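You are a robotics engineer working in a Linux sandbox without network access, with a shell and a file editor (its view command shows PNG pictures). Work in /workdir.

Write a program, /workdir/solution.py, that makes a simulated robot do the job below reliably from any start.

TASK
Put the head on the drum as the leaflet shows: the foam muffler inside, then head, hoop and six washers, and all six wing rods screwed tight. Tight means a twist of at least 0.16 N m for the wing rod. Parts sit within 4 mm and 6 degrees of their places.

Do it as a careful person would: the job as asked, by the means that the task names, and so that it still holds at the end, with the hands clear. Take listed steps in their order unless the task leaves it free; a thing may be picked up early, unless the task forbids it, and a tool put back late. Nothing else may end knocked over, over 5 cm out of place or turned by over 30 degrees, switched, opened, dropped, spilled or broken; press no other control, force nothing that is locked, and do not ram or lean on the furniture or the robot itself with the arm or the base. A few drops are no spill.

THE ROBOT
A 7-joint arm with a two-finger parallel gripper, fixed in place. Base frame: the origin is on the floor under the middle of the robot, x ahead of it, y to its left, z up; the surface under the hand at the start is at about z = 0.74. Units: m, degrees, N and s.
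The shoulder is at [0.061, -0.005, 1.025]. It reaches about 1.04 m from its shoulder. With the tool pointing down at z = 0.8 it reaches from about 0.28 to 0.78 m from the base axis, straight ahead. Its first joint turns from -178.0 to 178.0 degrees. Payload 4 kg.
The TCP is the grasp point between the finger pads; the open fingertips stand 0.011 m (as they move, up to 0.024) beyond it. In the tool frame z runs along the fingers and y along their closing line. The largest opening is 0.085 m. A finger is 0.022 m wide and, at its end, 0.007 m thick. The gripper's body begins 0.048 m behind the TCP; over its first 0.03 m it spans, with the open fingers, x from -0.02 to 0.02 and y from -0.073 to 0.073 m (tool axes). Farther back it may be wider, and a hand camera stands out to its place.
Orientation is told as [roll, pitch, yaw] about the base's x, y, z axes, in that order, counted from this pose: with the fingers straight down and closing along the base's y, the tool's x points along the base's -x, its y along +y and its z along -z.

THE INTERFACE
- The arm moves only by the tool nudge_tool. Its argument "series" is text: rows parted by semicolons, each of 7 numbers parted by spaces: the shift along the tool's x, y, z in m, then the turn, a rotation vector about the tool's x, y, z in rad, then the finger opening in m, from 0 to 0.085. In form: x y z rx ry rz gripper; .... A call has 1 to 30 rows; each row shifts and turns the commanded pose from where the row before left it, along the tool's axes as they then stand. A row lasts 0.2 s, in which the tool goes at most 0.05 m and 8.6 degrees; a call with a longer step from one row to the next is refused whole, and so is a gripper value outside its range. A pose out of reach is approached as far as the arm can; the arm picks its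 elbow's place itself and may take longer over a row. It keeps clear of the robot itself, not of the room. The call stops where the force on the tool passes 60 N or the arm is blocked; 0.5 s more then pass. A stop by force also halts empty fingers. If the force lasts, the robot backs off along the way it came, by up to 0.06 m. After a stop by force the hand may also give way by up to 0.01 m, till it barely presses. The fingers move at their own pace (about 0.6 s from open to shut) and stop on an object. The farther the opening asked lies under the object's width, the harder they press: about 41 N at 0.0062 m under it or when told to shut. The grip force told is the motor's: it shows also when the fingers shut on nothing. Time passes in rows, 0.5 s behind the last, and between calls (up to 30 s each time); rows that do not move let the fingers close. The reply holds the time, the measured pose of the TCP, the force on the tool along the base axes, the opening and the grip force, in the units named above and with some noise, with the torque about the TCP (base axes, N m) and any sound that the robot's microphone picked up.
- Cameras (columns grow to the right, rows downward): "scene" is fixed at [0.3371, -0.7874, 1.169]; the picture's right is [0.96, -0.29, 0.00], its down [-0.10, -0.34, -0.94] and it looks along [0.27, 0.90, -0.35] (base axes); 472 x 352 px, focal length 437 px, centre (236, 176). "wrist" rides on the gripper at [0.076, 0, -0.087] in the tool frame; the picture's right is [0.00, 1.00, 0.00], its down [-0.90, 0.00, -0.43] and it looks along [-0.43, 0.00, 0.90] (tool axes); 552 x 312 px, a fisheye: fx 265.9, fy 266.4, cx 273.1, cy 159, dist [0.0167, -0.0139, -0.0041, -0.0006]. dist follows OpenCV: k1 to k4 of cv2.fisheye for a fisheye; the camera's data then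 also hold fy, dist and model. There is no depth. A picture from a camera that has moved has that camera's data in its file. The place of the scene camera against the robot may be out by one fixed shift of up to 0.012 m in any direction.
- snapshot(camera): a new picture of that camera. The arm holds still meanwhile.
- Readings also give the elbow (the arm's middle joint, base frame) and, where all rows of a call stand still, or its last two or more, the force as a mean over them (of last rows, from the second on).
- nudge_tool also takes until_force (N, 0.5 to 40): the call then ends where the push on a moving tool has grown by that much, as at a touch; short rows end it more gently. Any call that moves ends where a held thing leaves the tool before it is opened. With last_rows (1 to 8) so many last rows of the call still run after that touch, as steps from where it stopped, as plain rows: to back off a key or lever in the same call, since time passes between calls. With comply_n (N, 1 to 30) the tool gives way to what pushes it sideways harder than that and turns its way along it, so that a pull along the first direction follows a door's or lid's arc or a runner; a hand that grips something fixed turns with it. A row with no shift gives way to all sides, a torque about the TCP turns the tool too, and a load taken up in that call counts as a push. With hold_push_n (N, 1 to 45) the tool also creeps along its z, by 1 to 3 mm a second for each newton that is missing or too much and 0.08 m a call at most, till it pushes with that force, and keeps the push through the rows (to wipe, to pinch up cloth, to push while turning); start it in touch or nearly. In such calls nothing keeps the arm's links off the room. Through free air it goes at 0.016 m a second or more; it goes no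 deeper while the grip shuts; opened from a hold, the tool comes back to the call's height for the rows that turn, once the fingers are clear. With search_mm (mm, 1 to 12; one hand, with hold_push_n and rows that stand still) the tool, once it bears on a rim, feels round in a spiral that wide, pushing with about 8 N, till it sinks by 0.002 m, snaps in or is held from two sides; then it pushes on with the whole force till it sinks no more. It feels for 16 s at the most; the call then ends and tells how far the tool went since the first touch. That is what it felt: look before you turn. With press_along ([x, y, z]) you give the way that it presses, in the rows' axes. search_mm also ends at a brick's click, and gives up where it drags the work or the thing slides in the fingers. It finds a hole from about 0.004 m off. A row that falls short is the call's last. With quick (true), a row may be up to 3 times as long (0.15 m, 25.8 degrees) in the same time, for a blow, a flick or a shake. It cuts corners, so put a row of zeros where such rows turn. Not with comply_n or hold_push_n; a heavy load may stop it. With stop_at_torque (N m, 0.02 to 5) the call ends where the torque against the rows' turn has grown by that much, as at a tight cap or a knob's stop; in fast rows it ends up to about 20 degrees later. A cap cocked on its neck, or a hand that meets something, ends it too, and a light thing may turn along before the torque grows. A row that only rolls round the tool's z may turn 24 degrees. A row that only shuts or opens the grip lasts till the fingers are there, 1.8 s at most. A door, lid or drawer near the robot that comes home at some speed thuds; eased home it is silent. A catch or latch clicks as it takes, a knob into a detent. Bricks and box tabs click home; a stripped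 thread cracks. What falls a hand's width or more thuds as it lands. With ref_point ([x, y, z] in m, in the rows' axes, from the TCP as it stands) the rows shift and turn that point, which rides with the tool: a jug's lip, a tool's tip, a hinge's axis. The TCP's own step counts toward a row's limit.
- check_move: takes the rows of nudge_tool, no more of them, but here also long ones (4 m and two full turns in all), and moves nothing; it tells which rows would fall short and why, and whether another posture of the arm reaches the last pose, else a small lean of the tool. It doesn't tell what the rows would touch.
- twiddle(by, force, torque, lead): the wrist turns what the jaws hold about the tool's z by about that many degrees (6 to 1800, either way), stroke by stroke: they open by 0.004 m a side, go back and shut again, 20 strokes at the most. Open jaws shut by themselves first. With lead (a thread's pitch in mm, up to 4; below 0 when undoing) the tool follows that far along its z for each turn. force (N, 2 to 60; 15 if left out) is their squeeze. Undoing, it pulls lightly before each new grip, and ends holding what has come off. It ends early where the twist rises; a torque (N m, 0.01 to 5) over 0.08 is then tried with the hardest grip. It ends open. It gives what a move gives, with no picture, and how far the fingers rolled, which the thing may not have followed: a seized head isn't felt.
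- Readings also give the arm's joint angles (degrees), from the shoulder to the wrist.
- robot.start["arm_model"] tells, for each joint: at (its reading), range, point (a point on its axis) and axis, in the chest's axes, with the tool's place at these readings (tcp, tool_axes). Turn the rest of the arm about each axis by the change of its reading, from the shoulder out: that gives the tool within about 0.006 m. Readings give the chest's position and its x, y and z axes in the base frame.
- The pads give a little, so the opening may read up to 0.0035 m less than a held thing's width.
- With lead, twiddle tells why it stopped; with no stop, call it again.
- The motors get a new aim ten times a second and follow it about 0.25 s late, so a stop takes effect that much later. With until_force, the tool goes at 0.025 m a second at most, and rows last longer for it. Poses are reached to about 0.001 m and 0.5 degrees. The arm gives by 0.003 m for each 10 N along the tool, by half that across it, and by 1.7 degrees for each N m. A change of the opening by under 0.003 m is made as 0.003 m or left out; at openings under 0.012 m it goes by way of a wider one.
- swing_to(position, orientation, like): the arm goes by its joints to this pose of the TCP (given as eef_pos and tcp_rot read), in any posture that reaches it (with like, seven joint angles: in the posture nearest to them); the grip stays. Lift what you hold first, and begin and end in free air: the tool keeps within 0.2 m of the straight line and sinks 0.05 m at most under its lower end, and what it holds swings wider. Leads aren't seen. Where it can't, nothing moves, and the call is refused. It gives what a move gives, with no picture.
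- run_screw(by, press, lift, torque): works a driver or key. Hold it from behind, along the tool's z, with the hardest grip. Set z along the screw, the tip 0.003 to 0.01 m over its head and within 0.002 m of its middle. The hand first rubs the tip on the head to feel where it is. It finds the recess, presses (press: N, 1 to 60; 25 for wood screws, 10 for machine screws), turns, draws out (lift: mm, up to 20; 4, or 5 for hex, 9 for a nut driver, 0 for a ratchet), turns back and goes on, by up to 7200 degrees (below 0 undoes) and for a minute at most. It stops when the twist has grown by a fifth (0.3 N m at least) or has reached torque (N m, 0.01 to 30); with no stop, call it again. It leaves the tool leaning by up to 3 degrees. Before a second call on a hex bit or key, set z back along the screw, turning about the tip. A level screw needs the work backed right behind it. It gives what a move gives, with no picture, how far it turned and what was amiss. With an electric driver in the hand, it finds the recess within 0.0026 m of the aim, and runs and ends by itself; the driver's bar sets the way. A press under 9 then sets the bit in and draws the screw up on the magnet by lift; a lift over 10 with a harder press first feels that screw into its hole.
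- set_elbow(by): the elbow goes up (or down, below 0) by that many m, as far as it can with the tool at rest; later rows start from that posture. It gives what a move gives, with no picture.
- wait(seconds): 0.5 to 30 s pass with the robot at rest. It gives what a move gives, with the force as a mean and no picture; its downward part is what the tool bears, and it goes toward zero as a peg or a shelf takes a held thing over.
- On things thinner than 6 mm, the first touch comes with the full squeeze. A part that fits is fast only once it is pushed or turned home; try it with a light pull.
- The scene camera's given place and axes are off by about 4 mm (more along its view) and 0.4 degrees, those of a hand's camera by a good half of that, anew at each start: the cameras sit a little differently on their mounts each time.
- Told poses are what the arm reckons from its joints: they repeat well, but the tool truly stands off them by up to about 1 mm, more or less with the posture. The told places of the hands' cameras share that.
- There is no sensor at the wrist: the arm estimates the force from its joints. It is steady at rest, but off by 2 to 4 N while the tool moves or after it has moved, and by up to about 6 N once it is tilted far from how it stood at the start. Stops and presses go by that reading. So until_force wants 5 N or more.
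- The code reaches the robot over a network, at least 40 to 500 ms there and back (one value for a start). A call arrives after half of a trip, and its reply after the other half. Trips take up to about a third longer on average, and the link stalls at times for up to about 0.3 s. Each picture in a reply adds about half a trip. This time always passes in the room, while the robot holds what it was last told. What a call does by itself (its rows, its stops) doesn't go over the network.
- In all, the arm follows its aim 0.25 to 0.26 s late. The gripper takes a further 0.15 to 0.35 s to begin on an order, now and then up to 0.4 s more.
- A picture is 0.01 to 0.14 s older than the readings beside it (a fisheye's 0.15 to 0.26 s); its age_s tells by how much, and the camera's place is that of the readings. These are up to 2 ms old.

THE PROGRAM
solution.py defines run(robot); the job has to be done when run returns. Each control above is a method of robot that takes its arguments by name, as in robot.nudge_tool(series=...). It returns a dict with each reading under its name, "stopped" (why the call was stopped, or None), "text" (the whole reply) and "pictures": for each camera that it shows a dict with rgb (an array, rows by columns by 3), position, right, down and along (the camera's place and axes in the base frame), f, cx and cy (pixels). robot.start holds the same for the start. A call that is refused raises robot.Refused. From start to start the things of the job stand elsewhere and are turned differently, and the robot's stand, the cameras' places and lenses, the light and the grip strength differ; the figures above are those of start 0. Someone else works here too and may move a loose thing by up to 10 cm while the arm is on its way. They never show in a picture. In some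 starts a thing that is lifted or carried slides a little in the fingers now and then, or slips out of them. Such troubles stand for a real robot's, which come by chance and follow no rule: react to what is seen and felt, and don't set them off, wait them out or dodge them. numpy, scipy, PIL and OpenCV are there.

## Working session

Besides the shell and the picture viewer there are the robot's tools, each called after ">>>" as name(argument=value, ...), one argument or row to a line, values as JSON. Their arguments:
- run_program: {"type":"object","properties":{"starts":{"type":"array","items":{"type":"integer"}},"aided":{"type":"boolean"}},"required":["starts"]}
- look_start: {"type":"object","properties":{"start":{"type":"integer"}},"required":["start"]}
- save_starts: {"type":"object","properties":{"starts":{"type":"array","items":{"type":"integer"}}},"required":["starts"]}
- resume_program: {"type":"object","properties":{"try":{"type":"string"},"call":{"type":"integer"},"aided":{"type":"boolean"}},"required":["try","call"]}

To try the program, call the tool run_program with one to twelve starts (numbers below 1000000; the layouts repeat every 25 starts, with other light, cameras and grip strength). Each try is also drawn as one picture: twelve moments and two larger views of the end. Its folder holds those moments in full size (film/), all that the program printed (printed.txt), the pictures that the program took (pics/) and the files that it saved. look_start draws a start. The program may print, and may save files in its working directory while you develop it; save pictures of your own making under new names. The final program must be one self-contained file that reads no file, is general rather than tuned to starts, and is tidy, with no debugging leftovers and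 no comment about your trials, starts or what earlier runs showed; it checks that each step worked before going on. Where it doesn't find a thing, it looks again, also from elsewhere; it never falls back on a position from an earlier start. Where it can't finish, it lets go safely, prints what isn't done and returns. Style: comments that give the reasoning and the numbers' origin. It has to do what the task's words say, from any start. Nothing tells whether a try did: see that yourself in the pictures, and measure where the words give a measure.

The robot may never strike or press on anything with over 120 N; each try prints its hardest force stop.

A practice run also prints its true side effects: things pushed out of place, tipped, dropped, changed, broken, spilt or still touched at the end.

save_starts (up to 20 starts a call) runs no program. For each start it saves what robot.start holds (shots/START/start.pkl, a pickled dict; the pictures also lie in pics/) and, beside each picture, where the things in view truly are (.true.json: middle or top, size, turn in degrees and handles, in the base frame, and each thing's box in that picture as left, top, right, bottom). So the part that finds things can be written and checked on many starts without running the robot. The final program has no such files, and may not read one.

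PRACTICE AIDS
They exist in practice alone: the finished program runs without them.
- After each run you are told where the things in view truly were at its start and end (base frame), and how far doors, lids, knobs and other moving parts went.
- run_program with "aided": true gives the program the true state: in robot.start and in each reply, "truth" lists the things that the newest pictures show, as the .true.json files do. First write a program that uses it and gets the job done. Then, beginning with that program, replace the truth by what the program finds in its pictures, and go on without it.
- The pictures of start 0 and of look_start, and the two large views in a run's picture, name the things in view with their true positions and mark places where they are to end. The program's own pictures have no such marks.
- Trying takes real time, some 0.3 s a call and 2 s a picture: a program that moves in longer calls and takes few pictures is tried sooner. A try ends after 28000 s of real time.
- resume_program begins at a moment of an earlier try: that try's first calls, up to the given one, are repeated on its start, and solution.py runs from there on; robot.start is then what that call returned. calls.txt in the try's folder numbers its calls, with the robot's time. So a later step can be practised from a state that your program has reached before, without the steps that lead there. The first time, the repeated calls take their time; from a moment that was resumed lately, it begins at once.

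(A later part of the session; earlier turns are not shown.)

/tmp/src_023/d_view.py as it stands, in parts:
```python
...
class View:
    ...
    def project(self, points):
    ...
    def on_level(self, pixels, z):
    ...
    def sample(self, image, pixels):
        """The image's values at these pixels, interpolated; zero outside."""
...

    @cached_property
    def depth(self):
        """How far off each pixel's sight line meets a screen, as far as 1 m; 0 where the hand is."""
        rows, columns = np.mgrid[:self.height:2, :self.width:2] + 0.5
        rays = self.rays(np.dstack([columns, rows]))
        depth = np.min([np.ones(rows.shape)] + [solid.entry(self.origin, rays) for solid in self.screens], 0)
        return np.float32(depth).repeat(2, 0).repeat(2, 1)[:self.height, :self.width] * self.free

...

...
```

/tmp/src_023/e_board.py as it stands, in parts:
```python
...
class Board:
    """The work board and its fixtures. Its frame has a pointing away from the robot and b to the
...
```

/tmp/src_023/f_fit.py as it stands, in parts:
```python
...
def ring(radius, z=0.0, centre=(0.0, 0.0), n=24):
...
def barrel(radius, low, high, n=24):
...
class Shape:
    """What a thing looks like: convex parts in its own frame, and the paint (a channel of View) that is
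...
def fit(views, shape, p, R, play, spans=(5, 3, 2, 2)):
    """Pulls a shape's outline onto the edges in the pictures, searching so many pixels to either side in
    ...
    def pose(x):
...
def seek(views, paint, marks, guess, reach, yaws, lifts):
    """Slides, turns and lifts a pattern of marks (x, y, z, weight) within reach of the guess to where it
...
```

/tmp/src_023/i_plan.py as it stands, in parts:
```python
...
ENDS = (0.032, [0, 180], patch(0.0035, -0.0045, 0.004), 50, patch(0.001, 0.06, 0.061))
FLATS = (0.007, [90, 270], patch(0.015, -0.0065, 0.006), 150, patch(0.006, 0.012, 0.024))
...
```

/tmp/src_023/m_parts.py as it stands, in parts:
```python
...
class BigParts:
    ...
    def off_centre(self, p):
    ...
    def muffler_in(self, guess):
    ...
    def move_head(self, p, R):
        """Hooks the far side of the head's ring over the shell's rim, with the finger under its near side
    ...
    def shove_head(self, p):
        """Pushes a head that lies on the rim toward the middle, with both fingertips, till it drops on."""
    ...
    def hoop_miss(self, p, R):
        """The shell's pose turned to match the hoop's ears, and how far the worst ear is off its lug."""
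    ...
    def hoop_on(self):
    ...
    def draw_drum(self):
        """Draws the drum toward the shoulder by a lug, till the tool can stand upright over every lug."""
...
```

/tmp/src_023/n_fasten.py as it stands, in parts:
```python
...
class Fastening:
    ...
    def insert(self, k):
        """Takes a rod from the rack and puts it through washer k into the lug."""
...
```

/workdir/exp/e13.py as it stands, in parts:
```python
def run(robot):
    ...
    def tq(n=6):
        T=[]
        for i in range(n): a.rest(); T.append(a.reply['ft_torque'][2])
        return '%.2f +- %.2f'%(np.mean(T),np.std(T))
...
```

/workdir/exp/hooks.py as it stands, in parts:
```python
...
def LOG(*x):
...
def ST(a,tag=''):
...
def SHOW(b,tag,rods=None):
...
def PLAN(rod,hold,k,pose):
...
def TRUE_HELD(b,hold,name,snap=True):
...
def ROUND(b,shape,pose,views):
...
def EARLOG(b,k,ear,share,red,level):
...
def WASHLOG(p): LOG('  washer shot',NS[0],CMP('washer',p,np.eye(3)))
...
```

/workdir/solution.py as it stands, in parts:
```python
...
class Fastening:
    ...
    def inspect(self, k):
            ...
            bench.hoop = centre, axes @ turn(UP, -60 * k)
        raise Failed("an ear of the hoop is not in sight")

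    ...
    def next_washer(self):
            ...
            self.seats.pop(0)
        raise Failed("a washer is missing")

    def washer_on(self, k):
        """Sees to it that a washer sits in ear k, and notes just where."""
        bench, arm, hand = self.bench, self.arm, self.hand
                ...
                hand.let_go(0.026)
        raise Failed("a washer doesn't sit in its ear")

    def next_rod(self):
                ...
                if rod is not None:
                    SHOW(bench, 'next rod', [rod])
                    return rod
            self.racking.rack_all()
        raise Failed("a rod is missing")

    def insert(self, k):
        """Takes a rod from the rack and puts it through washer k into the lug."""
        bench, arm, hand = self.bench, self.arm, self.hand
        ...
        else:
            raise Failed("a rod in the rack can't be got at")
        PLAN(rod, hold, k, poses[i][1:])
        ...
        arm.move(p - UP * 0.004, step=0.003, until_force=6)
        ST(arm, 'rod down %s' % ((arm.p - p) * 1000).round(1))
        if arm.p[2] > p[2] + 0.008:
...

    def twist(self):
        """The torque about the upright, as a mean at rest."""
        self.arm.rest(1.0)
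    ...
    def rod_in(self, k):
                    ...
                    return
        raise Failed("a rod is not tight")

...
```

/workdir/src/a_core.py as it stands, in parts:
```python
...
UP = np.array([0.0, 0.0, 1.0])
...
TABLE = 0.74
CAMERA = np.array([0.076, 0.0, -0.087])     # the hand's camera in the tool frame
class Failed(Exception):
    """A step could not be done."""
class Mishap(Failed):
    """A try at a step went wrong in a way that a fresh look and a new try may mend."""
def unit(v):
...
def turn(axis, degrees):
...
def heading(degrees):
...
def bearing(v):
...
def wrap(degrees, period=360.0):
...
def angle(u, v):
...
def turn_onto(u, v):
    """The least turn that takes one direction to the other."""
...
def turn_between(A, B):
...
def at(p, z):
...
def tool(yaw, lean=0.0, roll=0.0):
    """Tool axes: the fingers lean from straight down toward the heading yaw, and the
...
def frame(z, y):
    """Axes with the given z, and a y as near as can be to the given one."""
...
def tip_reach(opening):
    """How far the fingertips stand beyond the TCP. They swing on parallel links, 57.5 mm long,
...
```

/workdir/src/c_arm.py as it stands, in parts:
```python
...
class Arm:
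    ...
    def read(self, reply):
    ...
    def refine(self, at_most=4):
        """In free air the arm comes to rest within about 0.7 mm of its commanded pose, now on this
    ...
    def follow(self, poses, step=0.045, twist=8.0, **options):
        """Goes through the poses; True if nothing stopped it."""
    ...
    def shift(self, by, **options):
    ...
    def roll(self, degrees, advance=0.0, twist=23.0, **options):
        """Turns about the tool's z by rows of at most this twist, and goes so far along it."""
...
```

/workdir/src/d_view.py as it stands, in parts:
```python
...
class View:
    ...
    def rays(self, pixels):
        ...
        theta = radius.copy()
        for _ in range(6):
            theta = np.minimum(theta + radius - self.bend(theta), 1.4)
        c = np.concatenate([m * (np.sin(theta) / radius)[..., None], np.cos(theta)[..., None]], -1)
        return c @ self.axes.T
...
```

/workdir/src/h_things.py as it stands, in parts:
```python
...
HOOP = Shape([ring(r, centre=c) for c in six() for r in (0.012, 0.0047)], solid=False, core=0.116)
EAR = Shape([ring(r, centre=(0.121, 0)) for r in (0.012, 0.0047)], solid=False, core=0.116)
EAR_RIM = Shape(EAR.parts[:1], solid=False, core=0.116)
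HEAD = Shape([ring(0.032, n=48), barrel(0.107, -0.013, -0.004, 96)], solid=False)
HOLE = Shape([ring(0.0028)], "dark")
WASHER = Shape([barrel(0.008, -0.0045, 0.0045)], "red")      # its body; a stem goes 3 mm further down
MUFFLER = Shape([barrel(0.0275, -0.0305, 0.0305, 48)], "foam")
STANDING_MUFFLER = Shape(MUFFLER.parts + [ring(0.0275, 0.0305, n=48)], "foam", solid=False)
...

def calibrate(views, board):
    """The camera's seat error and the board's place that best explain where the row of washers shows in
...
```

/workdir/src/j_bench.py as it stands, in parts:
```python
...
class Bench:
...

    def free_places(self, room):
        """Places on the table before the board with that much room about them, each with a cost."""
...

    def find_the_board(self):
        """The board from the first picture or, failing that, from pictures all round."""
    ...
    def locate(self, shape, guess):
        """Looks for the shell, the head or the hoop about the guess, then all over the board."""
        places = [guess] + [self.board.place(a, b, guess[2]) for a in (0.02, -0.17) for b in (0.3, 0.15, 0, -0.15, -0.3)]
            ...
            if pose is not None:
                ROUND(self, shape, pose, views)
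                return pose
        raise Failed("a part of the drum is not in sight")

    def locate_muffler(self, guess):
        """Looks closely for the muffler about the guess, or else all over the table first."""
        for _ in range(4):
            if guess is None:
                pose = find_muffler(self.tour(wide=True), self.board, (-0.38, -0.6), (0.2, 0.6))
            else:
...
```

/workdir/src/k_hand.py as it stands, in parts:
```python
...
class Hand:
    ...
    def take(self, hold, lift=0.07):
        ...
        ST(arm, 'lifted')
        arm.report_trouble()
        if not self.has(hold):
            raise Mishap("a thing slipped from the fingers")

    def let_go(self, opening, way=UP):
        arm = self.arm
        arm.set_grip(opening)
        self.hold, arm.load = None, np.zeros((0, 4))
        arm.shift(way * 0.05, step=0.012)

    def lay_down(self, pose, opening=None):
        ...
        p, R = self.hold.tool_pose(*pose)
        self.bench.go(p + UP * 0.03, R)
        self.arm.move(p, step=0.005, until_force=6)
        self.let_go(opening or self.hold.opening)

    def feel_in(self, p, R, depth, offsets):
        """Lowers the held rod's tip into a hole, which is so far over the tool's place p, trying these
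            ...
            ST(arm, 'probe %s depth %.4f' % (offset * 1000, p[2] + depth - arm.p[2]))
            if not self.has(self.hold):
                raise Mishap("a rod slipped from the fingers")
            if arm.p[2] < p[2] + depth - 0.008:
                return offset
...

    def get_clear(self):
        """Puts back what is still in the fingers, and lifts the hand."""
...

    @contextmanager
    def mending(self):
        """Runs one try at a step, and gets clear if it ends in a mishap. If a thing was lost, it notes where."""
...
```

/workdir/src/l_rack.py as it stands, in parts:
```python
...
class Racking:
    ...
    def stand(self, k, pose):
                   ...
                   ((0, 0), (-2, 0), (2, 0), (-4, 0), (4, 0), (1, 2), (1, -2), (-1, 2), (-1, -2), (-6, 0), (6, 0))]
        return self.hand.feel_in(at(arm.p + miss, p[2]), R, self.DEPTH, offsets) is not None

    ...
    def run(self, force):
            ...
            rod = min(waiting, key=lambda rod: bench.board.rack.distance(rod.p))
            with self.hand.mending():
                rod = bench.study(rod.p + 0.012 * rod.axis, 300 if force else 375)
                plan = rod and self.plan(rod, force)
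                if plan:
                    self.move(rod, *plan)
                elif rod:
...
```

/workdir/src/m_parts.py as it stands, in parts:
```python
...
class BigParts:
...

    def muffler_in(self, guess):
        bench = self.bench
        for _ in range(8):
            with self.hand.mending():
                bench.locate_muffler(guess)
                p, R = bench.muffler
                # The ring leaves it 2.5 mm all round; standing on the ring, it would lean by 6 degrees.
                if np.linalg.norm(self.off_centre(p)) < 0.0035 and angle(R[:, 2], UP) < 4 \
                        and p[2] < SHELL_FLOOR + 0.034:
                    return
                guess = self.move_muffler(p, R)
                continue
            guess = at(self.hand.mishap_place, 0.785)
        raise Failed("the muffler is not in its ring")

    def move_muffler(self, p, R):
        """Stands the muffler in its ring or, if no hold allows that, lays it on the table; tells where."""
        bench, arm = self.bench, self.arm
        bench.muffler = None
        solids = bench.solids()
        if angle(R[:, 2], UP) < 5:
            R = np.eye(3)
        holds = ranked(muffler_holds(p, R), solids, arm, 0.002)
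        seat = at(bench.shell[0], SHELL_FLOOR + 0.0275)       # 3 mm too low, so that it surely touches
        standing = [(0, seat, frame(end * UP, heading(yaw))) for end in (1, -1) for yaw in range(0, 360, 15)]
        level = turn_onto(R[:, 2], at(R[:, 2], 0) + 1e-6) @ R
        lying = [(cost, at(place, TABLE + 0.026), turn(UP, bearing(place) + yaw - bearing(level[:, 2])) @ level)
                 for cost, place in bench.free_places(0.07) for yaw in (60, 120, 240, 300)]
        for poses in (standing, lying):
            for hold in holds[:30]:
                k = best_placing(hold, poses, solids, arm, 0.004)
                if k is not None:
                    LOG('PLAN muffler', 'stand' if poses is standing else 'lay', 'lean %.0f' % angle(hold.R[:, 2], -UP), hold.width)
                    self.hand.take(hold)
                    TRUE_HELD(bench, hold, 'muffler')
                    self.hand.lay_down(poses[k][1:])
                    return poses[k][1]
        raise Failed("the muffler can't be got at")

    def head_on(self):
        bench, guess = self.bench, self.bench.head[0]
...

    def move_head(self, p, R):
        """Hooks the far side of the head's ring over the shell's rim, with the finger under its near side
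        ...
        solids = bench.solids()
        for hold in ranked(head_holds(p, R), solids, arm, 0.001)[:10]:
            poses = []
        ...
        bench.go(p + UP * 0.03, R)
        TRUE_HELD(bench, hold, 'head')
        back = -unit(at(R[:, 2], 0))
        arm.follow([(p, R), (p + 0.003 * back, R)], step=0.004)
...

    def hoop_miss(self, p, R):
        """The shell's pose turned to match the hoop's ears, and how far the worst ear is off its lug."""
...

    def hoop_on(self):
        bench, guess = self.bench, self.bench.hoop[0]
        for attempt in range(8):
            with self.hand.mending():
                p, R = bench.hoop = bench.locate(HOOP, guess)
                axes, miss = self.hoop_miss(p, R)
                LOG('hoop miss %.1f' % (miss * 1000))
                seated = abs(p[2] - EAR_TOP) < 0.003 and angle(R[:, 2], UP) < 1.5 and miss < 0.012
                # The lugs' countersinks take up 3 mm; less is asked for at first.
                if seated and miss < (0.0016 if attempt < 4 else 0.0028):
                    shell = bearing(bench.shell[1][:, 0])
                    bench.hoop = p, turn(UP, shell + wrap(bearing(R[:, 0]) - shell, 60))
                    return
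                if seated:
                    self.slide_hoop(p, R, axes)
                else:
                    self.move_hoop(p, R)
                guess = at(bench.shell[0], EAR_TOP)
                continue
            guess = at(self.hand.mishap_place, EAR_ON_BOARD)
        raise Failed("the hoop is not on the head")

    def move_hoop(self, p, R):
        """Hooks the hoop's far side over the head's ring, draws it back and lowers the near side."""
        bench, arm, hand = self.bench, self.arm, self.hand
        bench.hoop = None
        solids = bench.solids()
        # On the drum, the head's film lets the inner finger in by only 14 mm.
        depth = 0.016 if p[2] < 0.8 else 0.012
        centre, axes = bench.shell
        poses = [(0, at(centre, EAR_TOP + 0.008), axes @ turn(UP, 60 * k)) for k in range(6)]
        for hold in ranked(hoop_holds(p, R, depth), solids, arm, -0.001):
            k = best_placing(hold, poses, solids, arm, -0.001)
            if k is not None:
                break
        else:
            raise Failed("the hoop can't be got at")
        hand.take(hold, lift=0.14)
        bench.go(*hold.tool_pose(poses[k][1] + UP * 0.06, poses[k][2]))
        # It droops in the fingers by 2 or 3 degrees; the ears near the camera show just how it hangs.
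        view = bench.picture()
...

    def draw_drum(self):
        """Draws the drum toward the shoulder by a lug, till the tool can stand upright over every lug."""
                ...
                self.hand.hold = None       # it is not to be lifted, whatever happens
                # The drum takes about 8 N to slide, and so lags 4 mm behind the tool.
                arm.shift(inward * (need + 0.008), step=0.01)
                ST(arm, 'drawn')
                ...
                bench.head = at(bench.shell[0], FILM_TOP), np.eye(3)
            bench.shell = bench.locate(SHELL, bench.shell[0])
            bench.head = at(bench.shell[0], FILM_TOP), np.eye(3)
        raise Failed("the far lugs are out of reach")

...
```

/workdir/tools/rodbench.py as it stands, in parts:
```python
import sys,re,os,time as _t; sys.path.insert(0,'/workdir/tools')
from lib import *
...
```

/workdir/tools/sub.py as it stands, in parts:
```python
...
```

```bash
cd /workdir && cat > /tmp/ed1.py <<'EOF'
import sys; sys.path.insert(0,'/workdir/tools')
from sub import *
# ---- bench.locate keeps the numbering of the lugs
sub('src/j_bench.py','''        """Looks for the shell, the head or the hoop about the guess, then all over the board."""''',
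'''        """Looks for the shell, the head or the hoop about the guess, then all over the board. Its pose is
        told so that the lugs keep their numbers, and the ears get those of their lugs."""''')
sub('src/j_bench.py','''                ROUND(self, shape, pose, views)
                return pose
''','''                ROUND(self, shape, pose, views)
                sixths = round(wrap(bearing(self.shell[1][:, 0]) - bearing(pose[1][:, 0])) / 60)
                return pose[0], pose[1] @ turn(UP, 60 * sixths)
''')
sub('src/j_bench.py','''    def locate_muffler(self, guess):''','''    def locate_shell(self):
        self.shell = self.locate(SHELL, self.shell[0])

    def locate_muffler(self, guess):''')
# ---- feel_in for washers too
cut('src/k_hand.py','    def feel_in(','    def get_clear(','''    def feel_in(self, p, R, offsets, over, within):
        """Lowers the held thing toward a hole, from so far over the tool's place p and at each of the offsets
        in turn, till it gets within so much of that place. True if it does."""
        arm = self.arm
        for offset in offsets:
            arm.move(p + offset + UP * over, R, step=0.004)
            arm.report_trouble()
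            arm.refine()
            arm.move(p + offset, step=min(0.003, over / 4), until_force=6)
            ST(arm, 'probe %s short %.4f' % ((offset * 1000).round(1), arm.p[2] - p[2]))
            if not self.has(self.hold):
                raise Mishap("a thing slipped from the fingers")
            if arm.p[2] < p[2] + within:
                return True
            arm.move(at(arm.aim_p, p[2] + over))
        return False

''')
sub('src/l_rack.py','''self.hand.feel_in(at(arm.p + miss, p[2]), R, self.DEPTH, offsets) is not None''','''self.hand.feel_in(at(arm.p + miss, p[2]), R, offsets, self.DEPTH + 0.004, self.DEPTH / 2)''')
sub('src/k_hand.py','''    @contextmanager
    def mending(self):''','''    def whereabouts(self, guess):
        """Where to look for the thing of the last try: at the guess, unless it was lost on the way."""
        return guess if self.lost_at is None else at(self.lost_at, 0.785)

    @contextmanager
    def mending(self):''')
# ---- big parts
cut('src/m_parts.py','    def muffler_in(','    def move_head(','''    def muffler_in(self, guess):
        bench = self.bench
        for _ in range(10):
            with self.hand.mending():
                bench.locate_shell()
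                bench.locate_muffler(guess)
                p, R = bench.muffler
                # The ring leaves it 2.5 mm all round; standing on the ring, it would lean by 6 degrees.
                if np.linalg.norm(self.off_centre(p)) < 0.0035 and angle(R[:, 2], UP) < 4 \\
                        and p[2] < SHELL_FLOOR + 0.034:
                    return
                guess = p
                guess = self.move_muffler(p, R)
            guess = self.hand.whereabouts(guess)
        raise Failed("the muffler is not in its ring")

    def move_muffler(self, p, R):
        """Stands the muffler in its ring or, if no hold allows that, puts it on the table; tells where."""
        bench, arm = self.bench, self.arm
        bench.muffler = None
        solids = bench.solids()
        if angle(R[:, 2], UP) < 5:
            R = np.eye(3)
        holds = ranked(muffler_holds(p, R), solids, arm, 0.002)
        # Each place is 2 or 3 mm too low, so that the muffler surely touches.
        upright = [frame(end * UP, heading(yaw)) for end in (1, -1) for yaw in range(0, 360, 15)]
        level = turn_onto(R[:, 2], at(R[:, 2], 0) + 1e-6) @ R
        places = bench.free_places(0.07)
        in_ring = [(0, at(bench.shell[0], SHELL_FLOOR + 0.0275), axes) for axes in upright]
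        standing = [(cost, at(place, TABLE + 0.028), axes) for cost, place in places for axes in upright[::2]]
        lying = [(cost, at(place, TABLE + 0.026), turn(UP, bearing(place) + yaw - bearing(level[:, 2])) @ level)
                 for cost, place in places for yaw in (60, 120, 240, 300)]
        for poses in (in_ring, standing, lying):
            for hold in holds[:48]:
                k = best_placing(hold, poses, solids, arm, 0.004)
                if k is not None:
                    LOG('PLAN muffler', 'ring' if poses is in_ring else 'stand' if poses is standing else 'lay', 'lean %.0f' % angle(hold.R[:, 2], -UP), hold.width)
                    self.hand.take(hold)
                    self.hand.lay_down(poses[k][1:])
                    return poses[k][1]
        raise Failed("the muffler can't be got at")

    def head_on(self):
        bench, guess = self.bench, self.bench.head[0]
        for _ in range(8):
            with self.hand.mending():
                p, R = bench.head = bench.locate(HEAD, guess)
                guess = p
                if np.linalg.norm(self.off_centre(p)) < 0.15:
                    bench.locate_shell()
                off = np.linalg.norm(self.off_centre(p))
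                if off < 0.003 and p[2] < FILM_TOP + 0.003 and angle(R[:, 2], UP) < 2:
                    return
                if off < 0.05:
                    self.shove_head(p)
                elif self.move_head(p, R):
                    guess = at(bench.shell[0], FILM_TOP)
                else:
                    self.racking.run(force=True)      # rods may lie where the hand has to go
            guess = self.hand.whereabouts(guess)
        raise Failed("the head is not on the shell")

''')
sub('src/m_parts.py','ranked(head_holds(p, R), solids, arm, 0.001)[:10]','ranked(head_holds(p, R), solids, arm, -0.001)[:10]')
sub('src/m_parts.py','''        TRUE_HELD(bench, hold, 'head')
''','''        hand.check()
''')
cut('src/m_parts.py','    def hoop_miss(','    def draw_drum(','''    def hoop_on(self):
        bench, guess = self.bench, self.bench.hoop[0]
        for _ in range(8):
            with self.hand.mending():
                p, R = bench.hoop = bench.locate(HOOP, guess)
                guess = p
                miss = np.linalg.norm((bench.ears() - bench.lugs())[:, :2], axis=1).max()
                LOG('hoop miss %.1f' % (miss * 1000))
                # The first two rods will draw its ears the last few millimetres over the lugs.
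                if miss < 0.007 and abs(p[2] - EAR_TOP) < 0.003 and angle(R[:, 2], UP) < 1.5:
                    return
                self.move_hoop(p, R)
                guess = at(bench.shell[0], EAR_TOP)
            guess = self.hand.whereabouts(guess)
        raise Failed("the hoop is not on the head")

    def move_hoop(self, p, R):
        """Hooks the hoop's far side over the head's ring, draws it back and lowers the near side."""
        bench, arm, hand = self.bench, self.arm, self.hand
        bench.hoop = None
        solids = bench.solids()
        # On the drum, the head's film lets the inner finger in by only 14 mm.
        depth = 0.016 if p[2] < 0.8 else 0.012
        centre, axes = bench.shell
        poses = [(0, at(centre, EAR_TOP + 0.008), axes @ turn(UP, 60 * k)) for k in range(6)]
        for hold in ranked(hoop_holds(p, R, depth), solids, arm, -0.001):
            k = best_placing(hold, poses, solids, arm, -0.001)
            if k is not None:
                break
        else:
            raise Failed("the hoop can't be got at")
        hand.take(hold, lift=0.14)
        # It droops in the fingers by 2 or 3 degrees, which is just the slant that is wanted.
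        p, R = hold.tool_pose(*poses[k][1:])
        ahead = unit(at(centre - p, 0))
        bench.go(p + 0.003 * ahead + UP * 0.05, R)
        hand.check()
        arm.move(p + 0.003 * ahead + UP * 0.016, step=0.012)
        arm.refine()
        arm.follow([(p + UP * 0.002 + 0.003 * ahead, R), (p + UP * 0.002 - 0.0025 * ahead, R)], step=0.003)
        arm.shift(-UP * 0.015, step=0.002, until_force=5)
        ST(arm, 'hoop down')
        arm.move(at(p, arm.p[2] + 0.0005), step=0.002)
        hand.let_go(0.016)

''')
sub('src/m_parts.py','''            bench.shell = bench.locate(SHELL, bench.shell[0])
            bench.head = at(bench.shell[0], FILM_TOP), np.eye(3)
        raise''','''        raise''')
sub('src/m_parts.py','''            with self.hand.mending():
                centre = bench.shell[0]
''','''            with self.hand.mending():
                bench.locate_shell()
                centre = bench.shell[0]
                bench.head = at(centre, FILM_TOP), np.eye(3)
''')
sub('src/m_parts.py','''        for _ in range(4):
            with self.hand.mending():
                bench.locate_shell()''','''        for _ in range(6):
            with self.hand.mending():
                bench.locate_shell()''')
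sub('src/m_parts.py','''arm.shift(inward * (need + 0.008), step=0.01)''','''arm.shift(inward * (need + 0.015), step=0.01)''')
sub('src/m_parts.py','''                # The drum takes about 8 N to slide, and so lags 4 mm behind the tool.
''','''                # The drum takes about 8 N to slide, lags 4 mm behind the tool, and turns a little.
''')
sub('src/k_hand.py','''        arm.report_trouble()
        if not self.has(hold):
            raise Mishap("a thing slipped from the fingers")

''','''        arm.report_trouble()
        self.check()

    def check(self):
        if not self.has(self.hold):
            raise Mishap("a thing slipped from the fingers")

''')
sub('src/k_hand.py','''            if not self.has(self.hold):
                raise Mishap("a thing slipped from the fingers")
            if arm.p[2]''','''            self.check()
            if arm.p[2]''')
sub('src/k_hand.py','''        self.bench.go(p + UP * 0.03, R)
        self.arm.move(p, step''','''        self.bench.go(p + UP * 0.03, R)
        self.check()
        self.arm.move(p, step''')
sub('src/j_bench.py','''    def free_places(''','''    def ears(self):
        return self.hoop[0] + six() @ self.hoop[1].T

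    def free_places(''')
EOF
python3 /tmp/ed1.py; grep -n "hoop down\|in hand shot.*hoop" runs/023_start1{02,05,21}/log.txt | cut -c1-200; sed -n '/def move_hoop/,/def slide/p' /tmp/src_023/m_parts.py | tail -26
```

```text
runs/023_start102/log.txt:492:      in hand shot 257 hoop true-model [-0.3 -0.9  1.6] tilt 1/2.5 yaw 0.4
runs/023_start102/log.txt:494:      in hand shot 257 hoop true-model [ 0.1 -0.1 -4.3] tilt 1/2.2 yaw 0.7
runs/023_start102/log.txt:495:   hoop down | p [0.6269 0.168  0.8552] err [0. 0. 0.] F [-1.4  1.4  0.2] op 0.0027 25.6 q [20 48  8 68 -8 65 -9] t 1855.4 STOP stopped in row 6: the force on the tool ch
runs/023_start105/log.txt:565:      in hand shot 295 hoop true-model [ 0.2 -0.5 -0.2] tilt 2/2.3 yaw 0.6
runs/023_start105/log.txt:567:      in hand shot 295 hoop true-model [ 0.2 -0.4 -5.6] tilt 2/1.7 yaw 0.5
runs/023_start105/log.txt:568:   hoop down | p [0.2689 0.5549 0.8549] err [0. 0. 0.] F [1.4 2.7 3. ] op 0.003 39.3 q [ 64  49  -9  67   6  65 -22] t 2165.7 STOP stopped in row 6: the force on the tool
runs/023_start121/log.txt:347:      in hand shot 273 hoop true-model [ -2.1   0.6 -14.6] tilt 10/2.4 yaw -0.1
runs/023_start121/log.txt:349:      in hand shot 273 hoop true-model [ -1.3  -0.6 -14.5] tilt 10/3.3 yaw -0.4
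runs/023_start121/log.txt:350:   hoop down | p [0.5122 0.1984 0.8543] err [0. 0. 0.] F [-1.9  1.1 -1.3] op 0.0029 20.9 q [22 37 -3 92  4 51 39] t 1811.3 STOP stopped in row 7: the force on the tool ch
        hand.take(hold, lift=0.14)
        bench.go(*hold.tool_pose(poses[k][1] + UP * 0.06, poses[k][2]))
        # It droops in the fingers by 2 or 3 degrees; the ears near the camera show just how it hangs.
        view = bench.picture()
        p, R = hold.thing_pose(arm.p, arm.R)
        wall = arm.p + arm.R[:, 2] * tip_reach(hold.width)
        ahead = unit(at(p - wall, 0))
        droop = turn(np.cross(UP, ahead), 2.5)
        p, R = wall + droop @ (p - wall), droop @ R
        hold.seat(arm.p, arm.R, p, R)
        TRUE_HELD(bench, hold, 'hoop', False)
        *seen, share = fit([view], HOOP, p, R, [0.001, 0.001, 0.003, 2, 2, 2], (8, 5, 3, 2, 2))
        if share > 0.5:
            hold.seat(arm.p, arm.R, *seen)
        LOG('   in hand share %.2f' % share)
        TRUE_HELD(bench, hold, 'hoop', False)
        p, R = hold.tool_pose(at(centre, EAR_TOP + 0.0055), turn(np.cross(UP, ahead), 3) @ poses[k][2])
        arm.move(p + 0.003 * ahead + UP * 0.014, R, step=0.015, twist=4)
        arm.refine()
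        arm.follow([(p + 0.003 * ahead, R), (p - 0.0025 * ahead, R)], step=0.003)
        arm.shift(-UP * 0.015, step=0.002, until_force=5)
        ST(arm, 'hoop down')
        arm.move(at(p, arm.p[2] + 0.0005), step=0.002)
        hand.let_go(0.016)

    def slide_hoop(self, p, R, axes):
```

```bash
cd /workdir && cat > /tmp/ed2.py <<'EOF'
import sys; sys.path.insert(0,'/workdir/tools')
from sub import *
sub('src/m_parts.py','at(centre, EAR_TOP + 0.008), axes @','at(centre, EAR_TOP + 0.011), axes @')
sub('src/m_parts.py','''        arm.move(p + 0.003 * ahead + UP * 0.016, step=0.012)
        arm.refine()
        arm.follow([(p + UP * 0.002 + 0.003 * ahead, R), (p + UP * 0.002 - 0.0025 * ahead, R)], step=0.003)
''','''        arm.move(p + 0.003 * ahead + UP * 0.014, step=0.012)
        arm.refine()
        arm.follow([(p + 0.003 * ahead, R), (p - 0.0025 * ahead, R)], step=0.003)
''')
EOF
python3 /tmp/ed2.py
cat > /tmp/v1.py <<'EOF'
exec(open('/workdir/tools/lib.py').read())
ims=[]
for run,ns in (('023_start105',(300,303,327,330,333,336,663)),('023_start121',(282,285,304,308))):
    for n in ns:
        s=shots(run,'%03d'%n)[0]; v=mkview(s,s['mount'],s['gain'])
        c=v.project(s['p']+s['R']@(CAMERA-[.015,0,0])-UP*.175+UP*.0)
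        ims.append(overlay(v,[],3,(c[0],c[1],110,110)))
mont(ims,4)
EOF
python3 /tmp/v1.py
```

```text
(no output)
```

View /workdir/view/a.png

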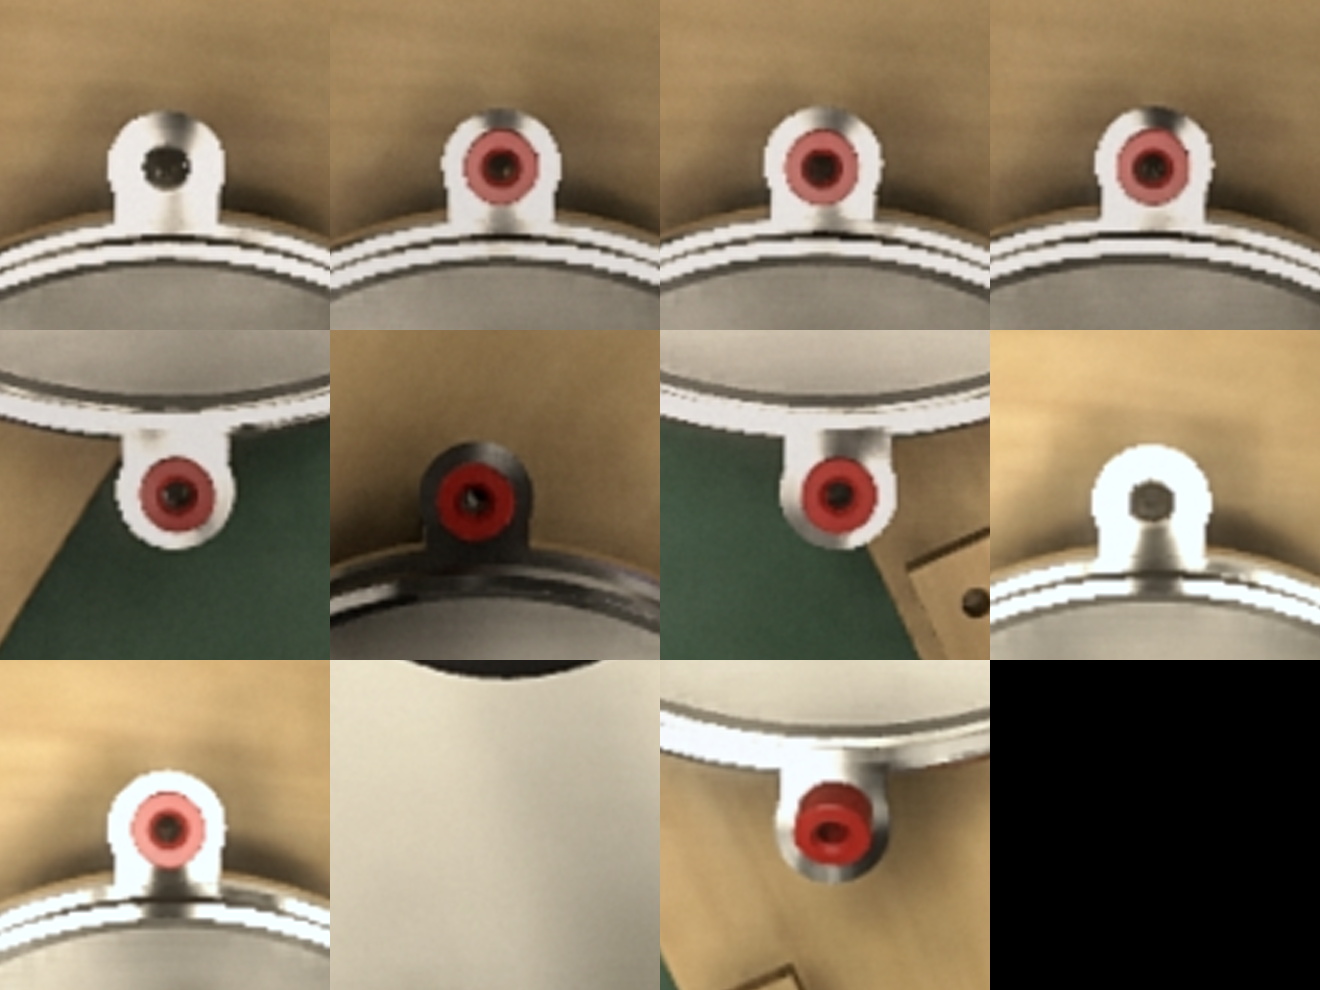

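```bash
cd /workdir && cat > /tmp/ed3.py <<'EOF'
import sys; sys.path.insert(0,'/workdir/tools')
from sub import *
sub('src/d_view.py','''    @cached_property
    def greyness(self):''','''    @cached_property
    def black(self):
        return -self.log.max(2)

    @cached_property
    def greyness(self):''')
sub('src/h_things.py','''EAR_RIM = Shape(EAR.parts[:1], solid=False, core=0.116)
''','''LUG = Shape(SHELL.parts[:2], solid=False, core=0.116)
''')
sub('src/h_things.py','''EAR = Shape([ring(r, centre=(0.121, 0)) for r in (0.012, 0.0047)], solid=False, core=0.116)''','''EAR = Shape(HOOP.parts[:2], solid=False, core=0.116)''')
sub('src/h_things.py','''MUFFLER = Shape([barrel(0.0275''','''WASHER_TOP = Shape(WASHER.parts + [ring(0.008, 0.0045), ring(0.0046, 0.0045)], solid=False)
WING = Shape(Rod.SHAPE.parts[:1], "black")
MUFFLER = Shape([barrel(0.0275''')
sub('src/h_things.py','''def calibrate(views, board):''','''def washer_near(view, place):
    """The washer about this place in a picture from above, if there is one, and whether it stands level."""
    red = [view.on_level(pixel, place[2]) for pixel, area in red_spots(view) if area > 60]
    p = min(red, key=lambda p: np.linalg.norm(p - place), default=None)
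    if p is None or np.linalg.norm(p - place) > 0.02:
        return None, False
    _, R, share = fit([view], WASHER_TOP, p, np.eye(3), [0.002, 0.002, 0, 20, 20, 0], (3, 3, 2, 2, 2))
    LOG('      washer tilt %.1f share %.2f' % (angle(R[:, 2], UP), share))
    return fit([view], WASHER, p, np.eye(3), FLAT, (3, 2, 2))[0], angle(R[:, 2], UP) < 6.5 and share > 0.72


def wing_near(view, place):
    """The upright rod whose wing is about this place in a picture from above, or None."""
    on = np.array([(x, 0, -Rod.TOP) for x in np.linspace(-0.013, 0.013, 9)])
    off = np.array([(x, y, -Rod.TOP) for x in np.linspace(-0.013, 0.013, 9) for y in (-0.0065, 0.0065)])
    p, R = seek([view], "black", marks((on, 1), (off, -1)), place, 0.009, range(0, 180, 6), [0])
    p, R, share = fit([view], WING, p, frame(-UP, R[:, 1]), [0.002, 0.002, 0, 0, 0, 6], (4, 3, 2, 2))
    inside = view.project(p + (on * [1, 1, -1]) @ R.T)
    LOG('      wing share %.2f red %.2f' % (share, view.sample(view.red, inside).max()))
    return Rod(p, R) if share > 0.55 and view.sample(view.red, inside).max() < 0.25 else None


def calibrate(views, board):''')
EOF
python3 /tmp/ed3.py
cat > src/n_fasten.py <<'EOF'


# ---------------------------------------------------------------------------- the washers

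class Washers:
    ON_STRIP, ON_EAR = Board.STRIP_TOP + 0.0045, EAR_TOP + 0.0045      # heights of a washer's middle

    def __init__(self, hand):
        self.hand, self.bench, self.arm = hand, hand.bench, hand.arm
        self.seats = list(range(6))         # of the strip, where a washer may still be

    def inspect(self, k):
        """Looks at ear k. Tells whether it is "bare" or has a washer that is "seated" or "askew", and where."""
        bench = self.bench
        for attempt in range(3):
            ear = at(bench.ears()[k], self.ON_EAR)
            view = bench.look_at_lug(k, ear[2], other_way=attempt == 1)
            washer, level = washer_near(view, ear)
            if washer is None:
                place, share = bench.sight(view, EAR, bench.hoop, k)
                EARLOG(bench, k, place, share, None)
                if share > 0.5:
                    return "bare", at(place, self.ON_EAR)
            else:
                EARLOG(bench, k, washer, level, ear)
                if level and np.linalg.norm(washer - ear) < 0.005:
                    return "seated", washer
            if attempt == 1:
                bench.hoop = bench.locate(HOOP, bench.hoop[0])
        if washer is None:
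            raise Failed("an ear of the hoop is not in sight")
        return "askew", washer

    def upright_hold(self, p, yaws):
        """The fingertips stop 2.5 mm over what the washer's body rests on."""
        tcp = p + UP * (tip_reach(0.016) - 0.002)
        holds = [(0, Hold(tcp, tool(yaw), 0.016, 0.03, UP, p, tool(yaw), np.array([[0, 0, 0, 0.011]]), 0.012))
                 for yaw in yaws]
        return (ranked(holds, self.bench.solids(), self.arm, 0.0) + [None])[0]

    def take_next(self):
        bench = self.bench
        while self.seats:
            seat = at(bench.board.washer_seats[self.seats[0]], self.ON_STRIP)
            yaws = bearing(seat) + 180 + np.arange(-90, 91, 30)
            p, level = washer_near(bench.look_down(seat, yaws), seat)
            if p is not None:
                WASHLOG(p)
                hold = self.upright_hold(p, [bearing(-self.arm.aim_R[:, 0])]) or self.upright_hold(p, yaws)
                self.hand.take(hold, lift=0.05)
                self.seats.pop(0)
                return
            self.seats.pop(0)
        raise Failed("a washer is missing")

    def put_in(self, ear, R):
        """Feels the held washer's stem, 3 mm long, into the ear's hole, which leaves it under 1 mm of play."""
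        arm, hand = self.arm, self.hand
        p, R = hand.hold.tool_pose(ear - 0.0005 * UP, R)
        self.bench.go(p + UP * 0.02, R)
        offsets = [np.zeros(3), *ring(0.0012, n=5), *ring(0.0024, n=8)]
        if not hand.feel_in(p, R, offsets, 0.007, 0.0022):
            arm.move(p, step=0.002, until_force=5)
        hand.let_go(0.026)

    def seat(self, k):
        """Sees to it that a washer sits in ear k, and notes just where."""
        bench = self.bench
        for _ in range(8):
            with self.hand.mending():
                bench.washers.pop(k, None)
                state, p = self.inspect(k)
                if state == "seated":
                    bench.washers[k] = p
                    return
                if state == "askew":
                    raise Failed("askew")
                outward = bearing(p - bench.hoop[0])
                R = min((tool(outward), tool(outward + 180)), key=lambda R: turn_between(R, self.arm.aim_R))
                self.take_next()
                self.put_in(p, R)
        raise Failed("a washer doesn't sit in its ear")


# ---------------------------------------------------------------------------- screwing the rods in

class Screwing:
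    THREAD = 0.809      # where a rod's tip meets the thread; six turns of 1 mm later it is tight
    WIDE = 0.042        # the opening in which the fingers pass round a wing

    def __init__(self, hand, racking, washers):
        self.hand, self.racking, self.washers, self.bench, self.arm = hand, racking, washers, hand.bench, hand.arm
        self.turns = {}         # that each rod has made, by the number of its lug
        self.caught = set()     # the lugs whose rods have withstood a pull

    def next_rod(self):
        """Looks at the racked rod nearest to the drum; if there is none, all rods are sought and racked anew."""
        bench = self.bench
        for attempt in range(3):
            for old in sorted([rod for rod in bench.rods if rod.hole is not None], key=lambda rod: rod.hole):
                wing = bearing(old.R[:, 0])
                view = bench.look_down(old.p, (wing, wing + 180))
                rod = racked_rod([view], [rod_evidence(view)], bench.board, old.hole)
                bench.rods.remove(old)
                if rod is not None:
                    SHOW(bench, 'next rod', [rod])
                    return rod
            if attempt < 2:
                self.racking.rack_all()
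        raise Failed("a rod is missing")

    def insert(self, k):
        """Takes a rod from the rack and puts it through washer k into the lug."""
        bench, arm, hand = self.bench, self.arm, self.hand
        rod = self.next_rod()
        solids, seat = bench.solids(), bench.washers[k]
        place = at(seat, LUG_TOP + 0.004 + Rod.TIP)
        poses = [(0, place, frame(-UP, heading(bearing(seat) + yaw))) for yaw in range(0, 360, 15)]
        for hold in islice(small_holds(rod, (FLATS, ENDS), bench.fixed(), bench.loose(), arm, True), 12):
            i = best_placing(hold, poses, solids, arm, 0.002)
            if i is not None:
                break
        else:
            raise Failed("a rod in the rack can't be got at")
        PLAN(rod, hold, k, poses[i][1:])
        try:
            hand.take(hold, lift=0.055)
        except Mishap:
            bench.rods.append(rod)
            raise
        p, R = hold.tool_pose(*poses[i][1:])
        bench.go(p + UP * 0.035, R)
        # A rod that gives in the fingers swings about their closing line, so its tip is felt for across that.
        across = unit(np.cross(R[:, 1], UP))
        if not hand.feel_in(p, R, np.outer([0, 0.004, -0.004, 0.008, -0.008], across), 0.028, 0.008):
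            raise Mishap("a rod didn't go through its washer")
        if len(self.caught) < 2:        # the hoop is still loose, and comes along
            LOG('   drag', (at(bench.lugs()[k] - seat, 0) * 1000).round(1))
            arm.move(at(arm.aim_p + bench.lugs()[k] - seat, p[2]), step=0.001)
            place = at(bench.lugs()[k], place[2])
        arm.shift(-UP * 0.014, step=0.002, until_force=6)
        ST(arm, 'rod down %s' % ((arm.p - p) * 1000).round(1))
        hand.check()
        hand.open(self.WIDE)
        bench.screwed[k], self.turns[k] = Rod(at(place, self.THREAD + Rod.TIP), poses[i][2]), 0.0

    def find_wing(self, k):
        """Looks at rod k again, for the drum turns a little when a rod comes tight. False if it is gone."""
        bench = self.bench
        for attempt in range(2):
            place = bench.screwed[k].p
            rod = wing_near(bench.look_at_lug(k, place[2], other_way=attempt == 1), place)
            WINGLOG(bench, k, rod)
            if rod is not None:
                bench.screwed[k] = rod
                return True
        del bench.screwed[k]
        self.caught.discard(k)
        return False

    def at_wing(self, k):
        """The TCP's place with the tool upright and the pads over all of the wing."""
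        return self.bench.screwed[k].p + UP * (tip_reach(0.007) - 0.006)

    def take_wing(self, k):
        """Takes rod k by its wing's flats, with the tool upright and turned as far back as it can be in a
        stroke; tells by how much it can then turn on."""
        bench, arm = self.bench, self.arm
        rod, p = bench.screwed[k], self.at_wing(k)
        middle = bearing(rod.p) + 180       # of the strokes; there the last joint is in the middle of its range
        back = wrap(bearing(rod.R[:, 0]) - middle - 10, 180) + 10
        if np.linalg.norm(arm.p - p) > 0.006 or angle(arm.R[:, 2], -UP) > 2:
            if np.linalg.norm(arm.p - p) < 0.03:
                arm.shift(UP * 0.035, step=0.012)
            arm.grip = self.WIDE
            bench.go(p + UP * 0.04, tool(middle))
            arm.move(p, step=0.008, until_force=9)
            arm.report_trouble()
        arm.roll(wrap(bearing(-arm.aim_R[:, 0]) - middle) - back)
        arm.refine(at_most=2)
        arm.move(p, tool(middle + back))
        if abs(arm.set_grip(0) - 0.007) > 0.003:
            ST(arm, 'no wing')
            self.hand.let_go(self.WIDE)
            raise Mishap("the fingers missed a wing")
        return back + 90

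    def twist(self):
        """The torque about the upright, as a mean at rest."""
        self.arm.rest(1.0)
        return self.arm.reply["ft_torque"][2]

    def screw(self, k, turns):
        """Turns rod k by half turns till it has made that many turns in all, or is tight. True if it is."""
        bench, arm = self.bench, self.arm
        for _ in range(24):
            if self.turns[k] >= turns:
                break
            stroke = self.take_wing(k)
            before = arm.aim_R
            # The thread ends hard, so the last strokes are slow, lest they turn the whole drum.
            arm.roll(stroke, stroke / 360000, 8 if self.turns[k] > 5.3 else 15, stop_at_torque=0.45)
            turned = wrap(bearing(before[:, 0]) - bearing(arm.aim_R[:, 0]) - 100) + 100
            self.turns[k] += turned / 360
            bench.screwed[k] = Rod(at(bench.screwed[k].p, self.THREAD + Rod.TIP - min(self.turns[k], 6) / 1000),
                                   frame(-UP, arm.aim_R[:, 1]))
            ST(arm, 'turns %.2f off %s' % (self.turns[k], ((arm.p - self.at_wing(k)) * 1000).round(1))) if arm.stopped or turns - self.turns[k] < .1 else 0
            loaded = self.twist() if arm.stopped else None
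            arm.set_grip(self.WIDE)
            # The reading has an offset, which shows once the fingers are open. Twice what is asked is sure.
            if loaded is not None and LOG('      twist', loaded, self.twist()) is None and abs(loaded - self.twist()) > 0.32:
                return True
        return False

    def withstands_pull(self, k):
        """Pulls by 2.5 mm, which is 8 N if the thread holds: not quite enough to tip the drum."""
        arm = self.arm
        self.take_wing(k)
        arm.rest()
        height, force = arm.p[2], arm.force[2]
        arm.shift(UP * 0.0025, step=0.001)
        arm.rest()
        rise, pull = arm.p[2] - height, force - arm.force[2]
        LOG('      pull rise %.1f force %.1f' % (rise * 1000, pull))
        arm.shift(-UP * 0.0025, step=0.001)
        return rise < 0.0017 or pull > 3.5

    def start(self, k):
        """Sees to it that a rod is in lug k and that its thread has caught."""
        bench, arm = self.bench, self.arm
        for _ in range(6):
            with self.hand.mending():
                if k not in bench.screwed or not self.find_wing(k):
                    self.washers.seat(k)
                    self.insert(k)
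                self.screw(k, self.turns[k] + 1.8)
                if self.withstands_pull(k):
                    self.caught.add(k)
                    self.hand.let_go(self.WIDE)
                    return
                arm.follow([(arm.aim_p, arm.aim_R)] * 3, hold_push_n=8, search_mm=5)
                ST(arm, 'searched ' + arm.reply['text'][-300:])
                bench.screwed[k], self.turns[k] = Rod(at(arm.p, self.THREAD + Rod.TIP), bench.screwed[k].R), 0.0
                self.hand.let_go(self.WIDE)
        raise Failed("a rod doesn't catch in its lug")

    def tighten(self, k):
        for _ in range(4):
            with self.hand.mending():
                if k not in self.caught or not self.find_wing(k):
                    self.start(k)
                tight = self.screw(k, max(self.turns[k], 6) + 2)
                self.hand.let_go(self.WIDE)
                if tight:
                    return
                self.caught.discard(k)
        raise Failed("a rod is not tight")
EOF
cat > /tmp/ed4.py <<'EOF'
import sys; sys.path.insert(0,'/workdir/tools')
from sub import *
sub('src/k_hand.py','''    def let_go(self, opening, way=UP):
        arm = self.arm
        arm.set_grip(opening)
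        self.hold, arm.load = None, np.zeros((0, 4))
        arm.shift(way * 0.05, step=0.012)
''','''    def open(self, opening):
        self.arm.set_grip(opening)
        self.hold, self.arm.load = None, np.zeros((0, 4))

    def let_go(self, opening, way=UP):
        self.open(opening)
        self.arm.shift(way * 0.05, step=0.012)
''')
sub('src/k_hand.py','''        self.hold, arm.load = None, np.zeros((0, 4))
        arm.set_grip(max(arm.opening + 0.006, 0.03))
''','''        self.open(max(arm.opening + 0.006, 0.03))
''')
sub('src/j_bench.py','''    def find_the_board(self):''','''    def look_at_lug(self, k, height, other_way=False):
        """A picture from over lug k, always with the tool turned the same way, unless the other is asked for."""
        lug = at(self.lugs()[k], height)
        outward = bearing(lug - self.shell[0])
        yaws = sorted((outward, outward + 180), key=lambda yaw: abs(wrap(yaw - bearing(lug) - 180)))
        return self.look_down(lug, [yaws[other_way]] if self.arm.reaches(lug + UP * 0.09, tool(yaws[other_way])) else yaws)

    @staticmethod
    def sight(view, shape, pose, k):
        """Where lug or ear k of a part at about this pose shows, and the share of its outline that does."""
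        axes = pose[1] @ turn(UP, 60 * k)
        p, _, share = fit([view], shape, pose[0], axes, [0.003, 0.003, 0, 0, 0, 0], (6, 4, 2, 2))
        return p + 0.121 * axes[:, 0], share

    def measure_lugs(self):
        """Betters the shell's pose by close looks at two opposite lugs, while the hoop doesn't yet hide them."""
        (near, clear), (far, sharp) = [self.sight(self.look_at_lug(k, LUG_TOP), LUG, self.shell, k) for k in (3, 0)]
        LUGLOG(self, near, far, clear, sharp)
        if min(clear, sharp) > 0.5 and abs(np.linalg.norm(far - near) - 0.242) < 0.003:
            self.shell = (near + far) / 2, turn(UP, bearing(far - near))

    def find_the_board(self):''')
EOF
python3 /tmp/ed4.py
```

```text
(no output)
```

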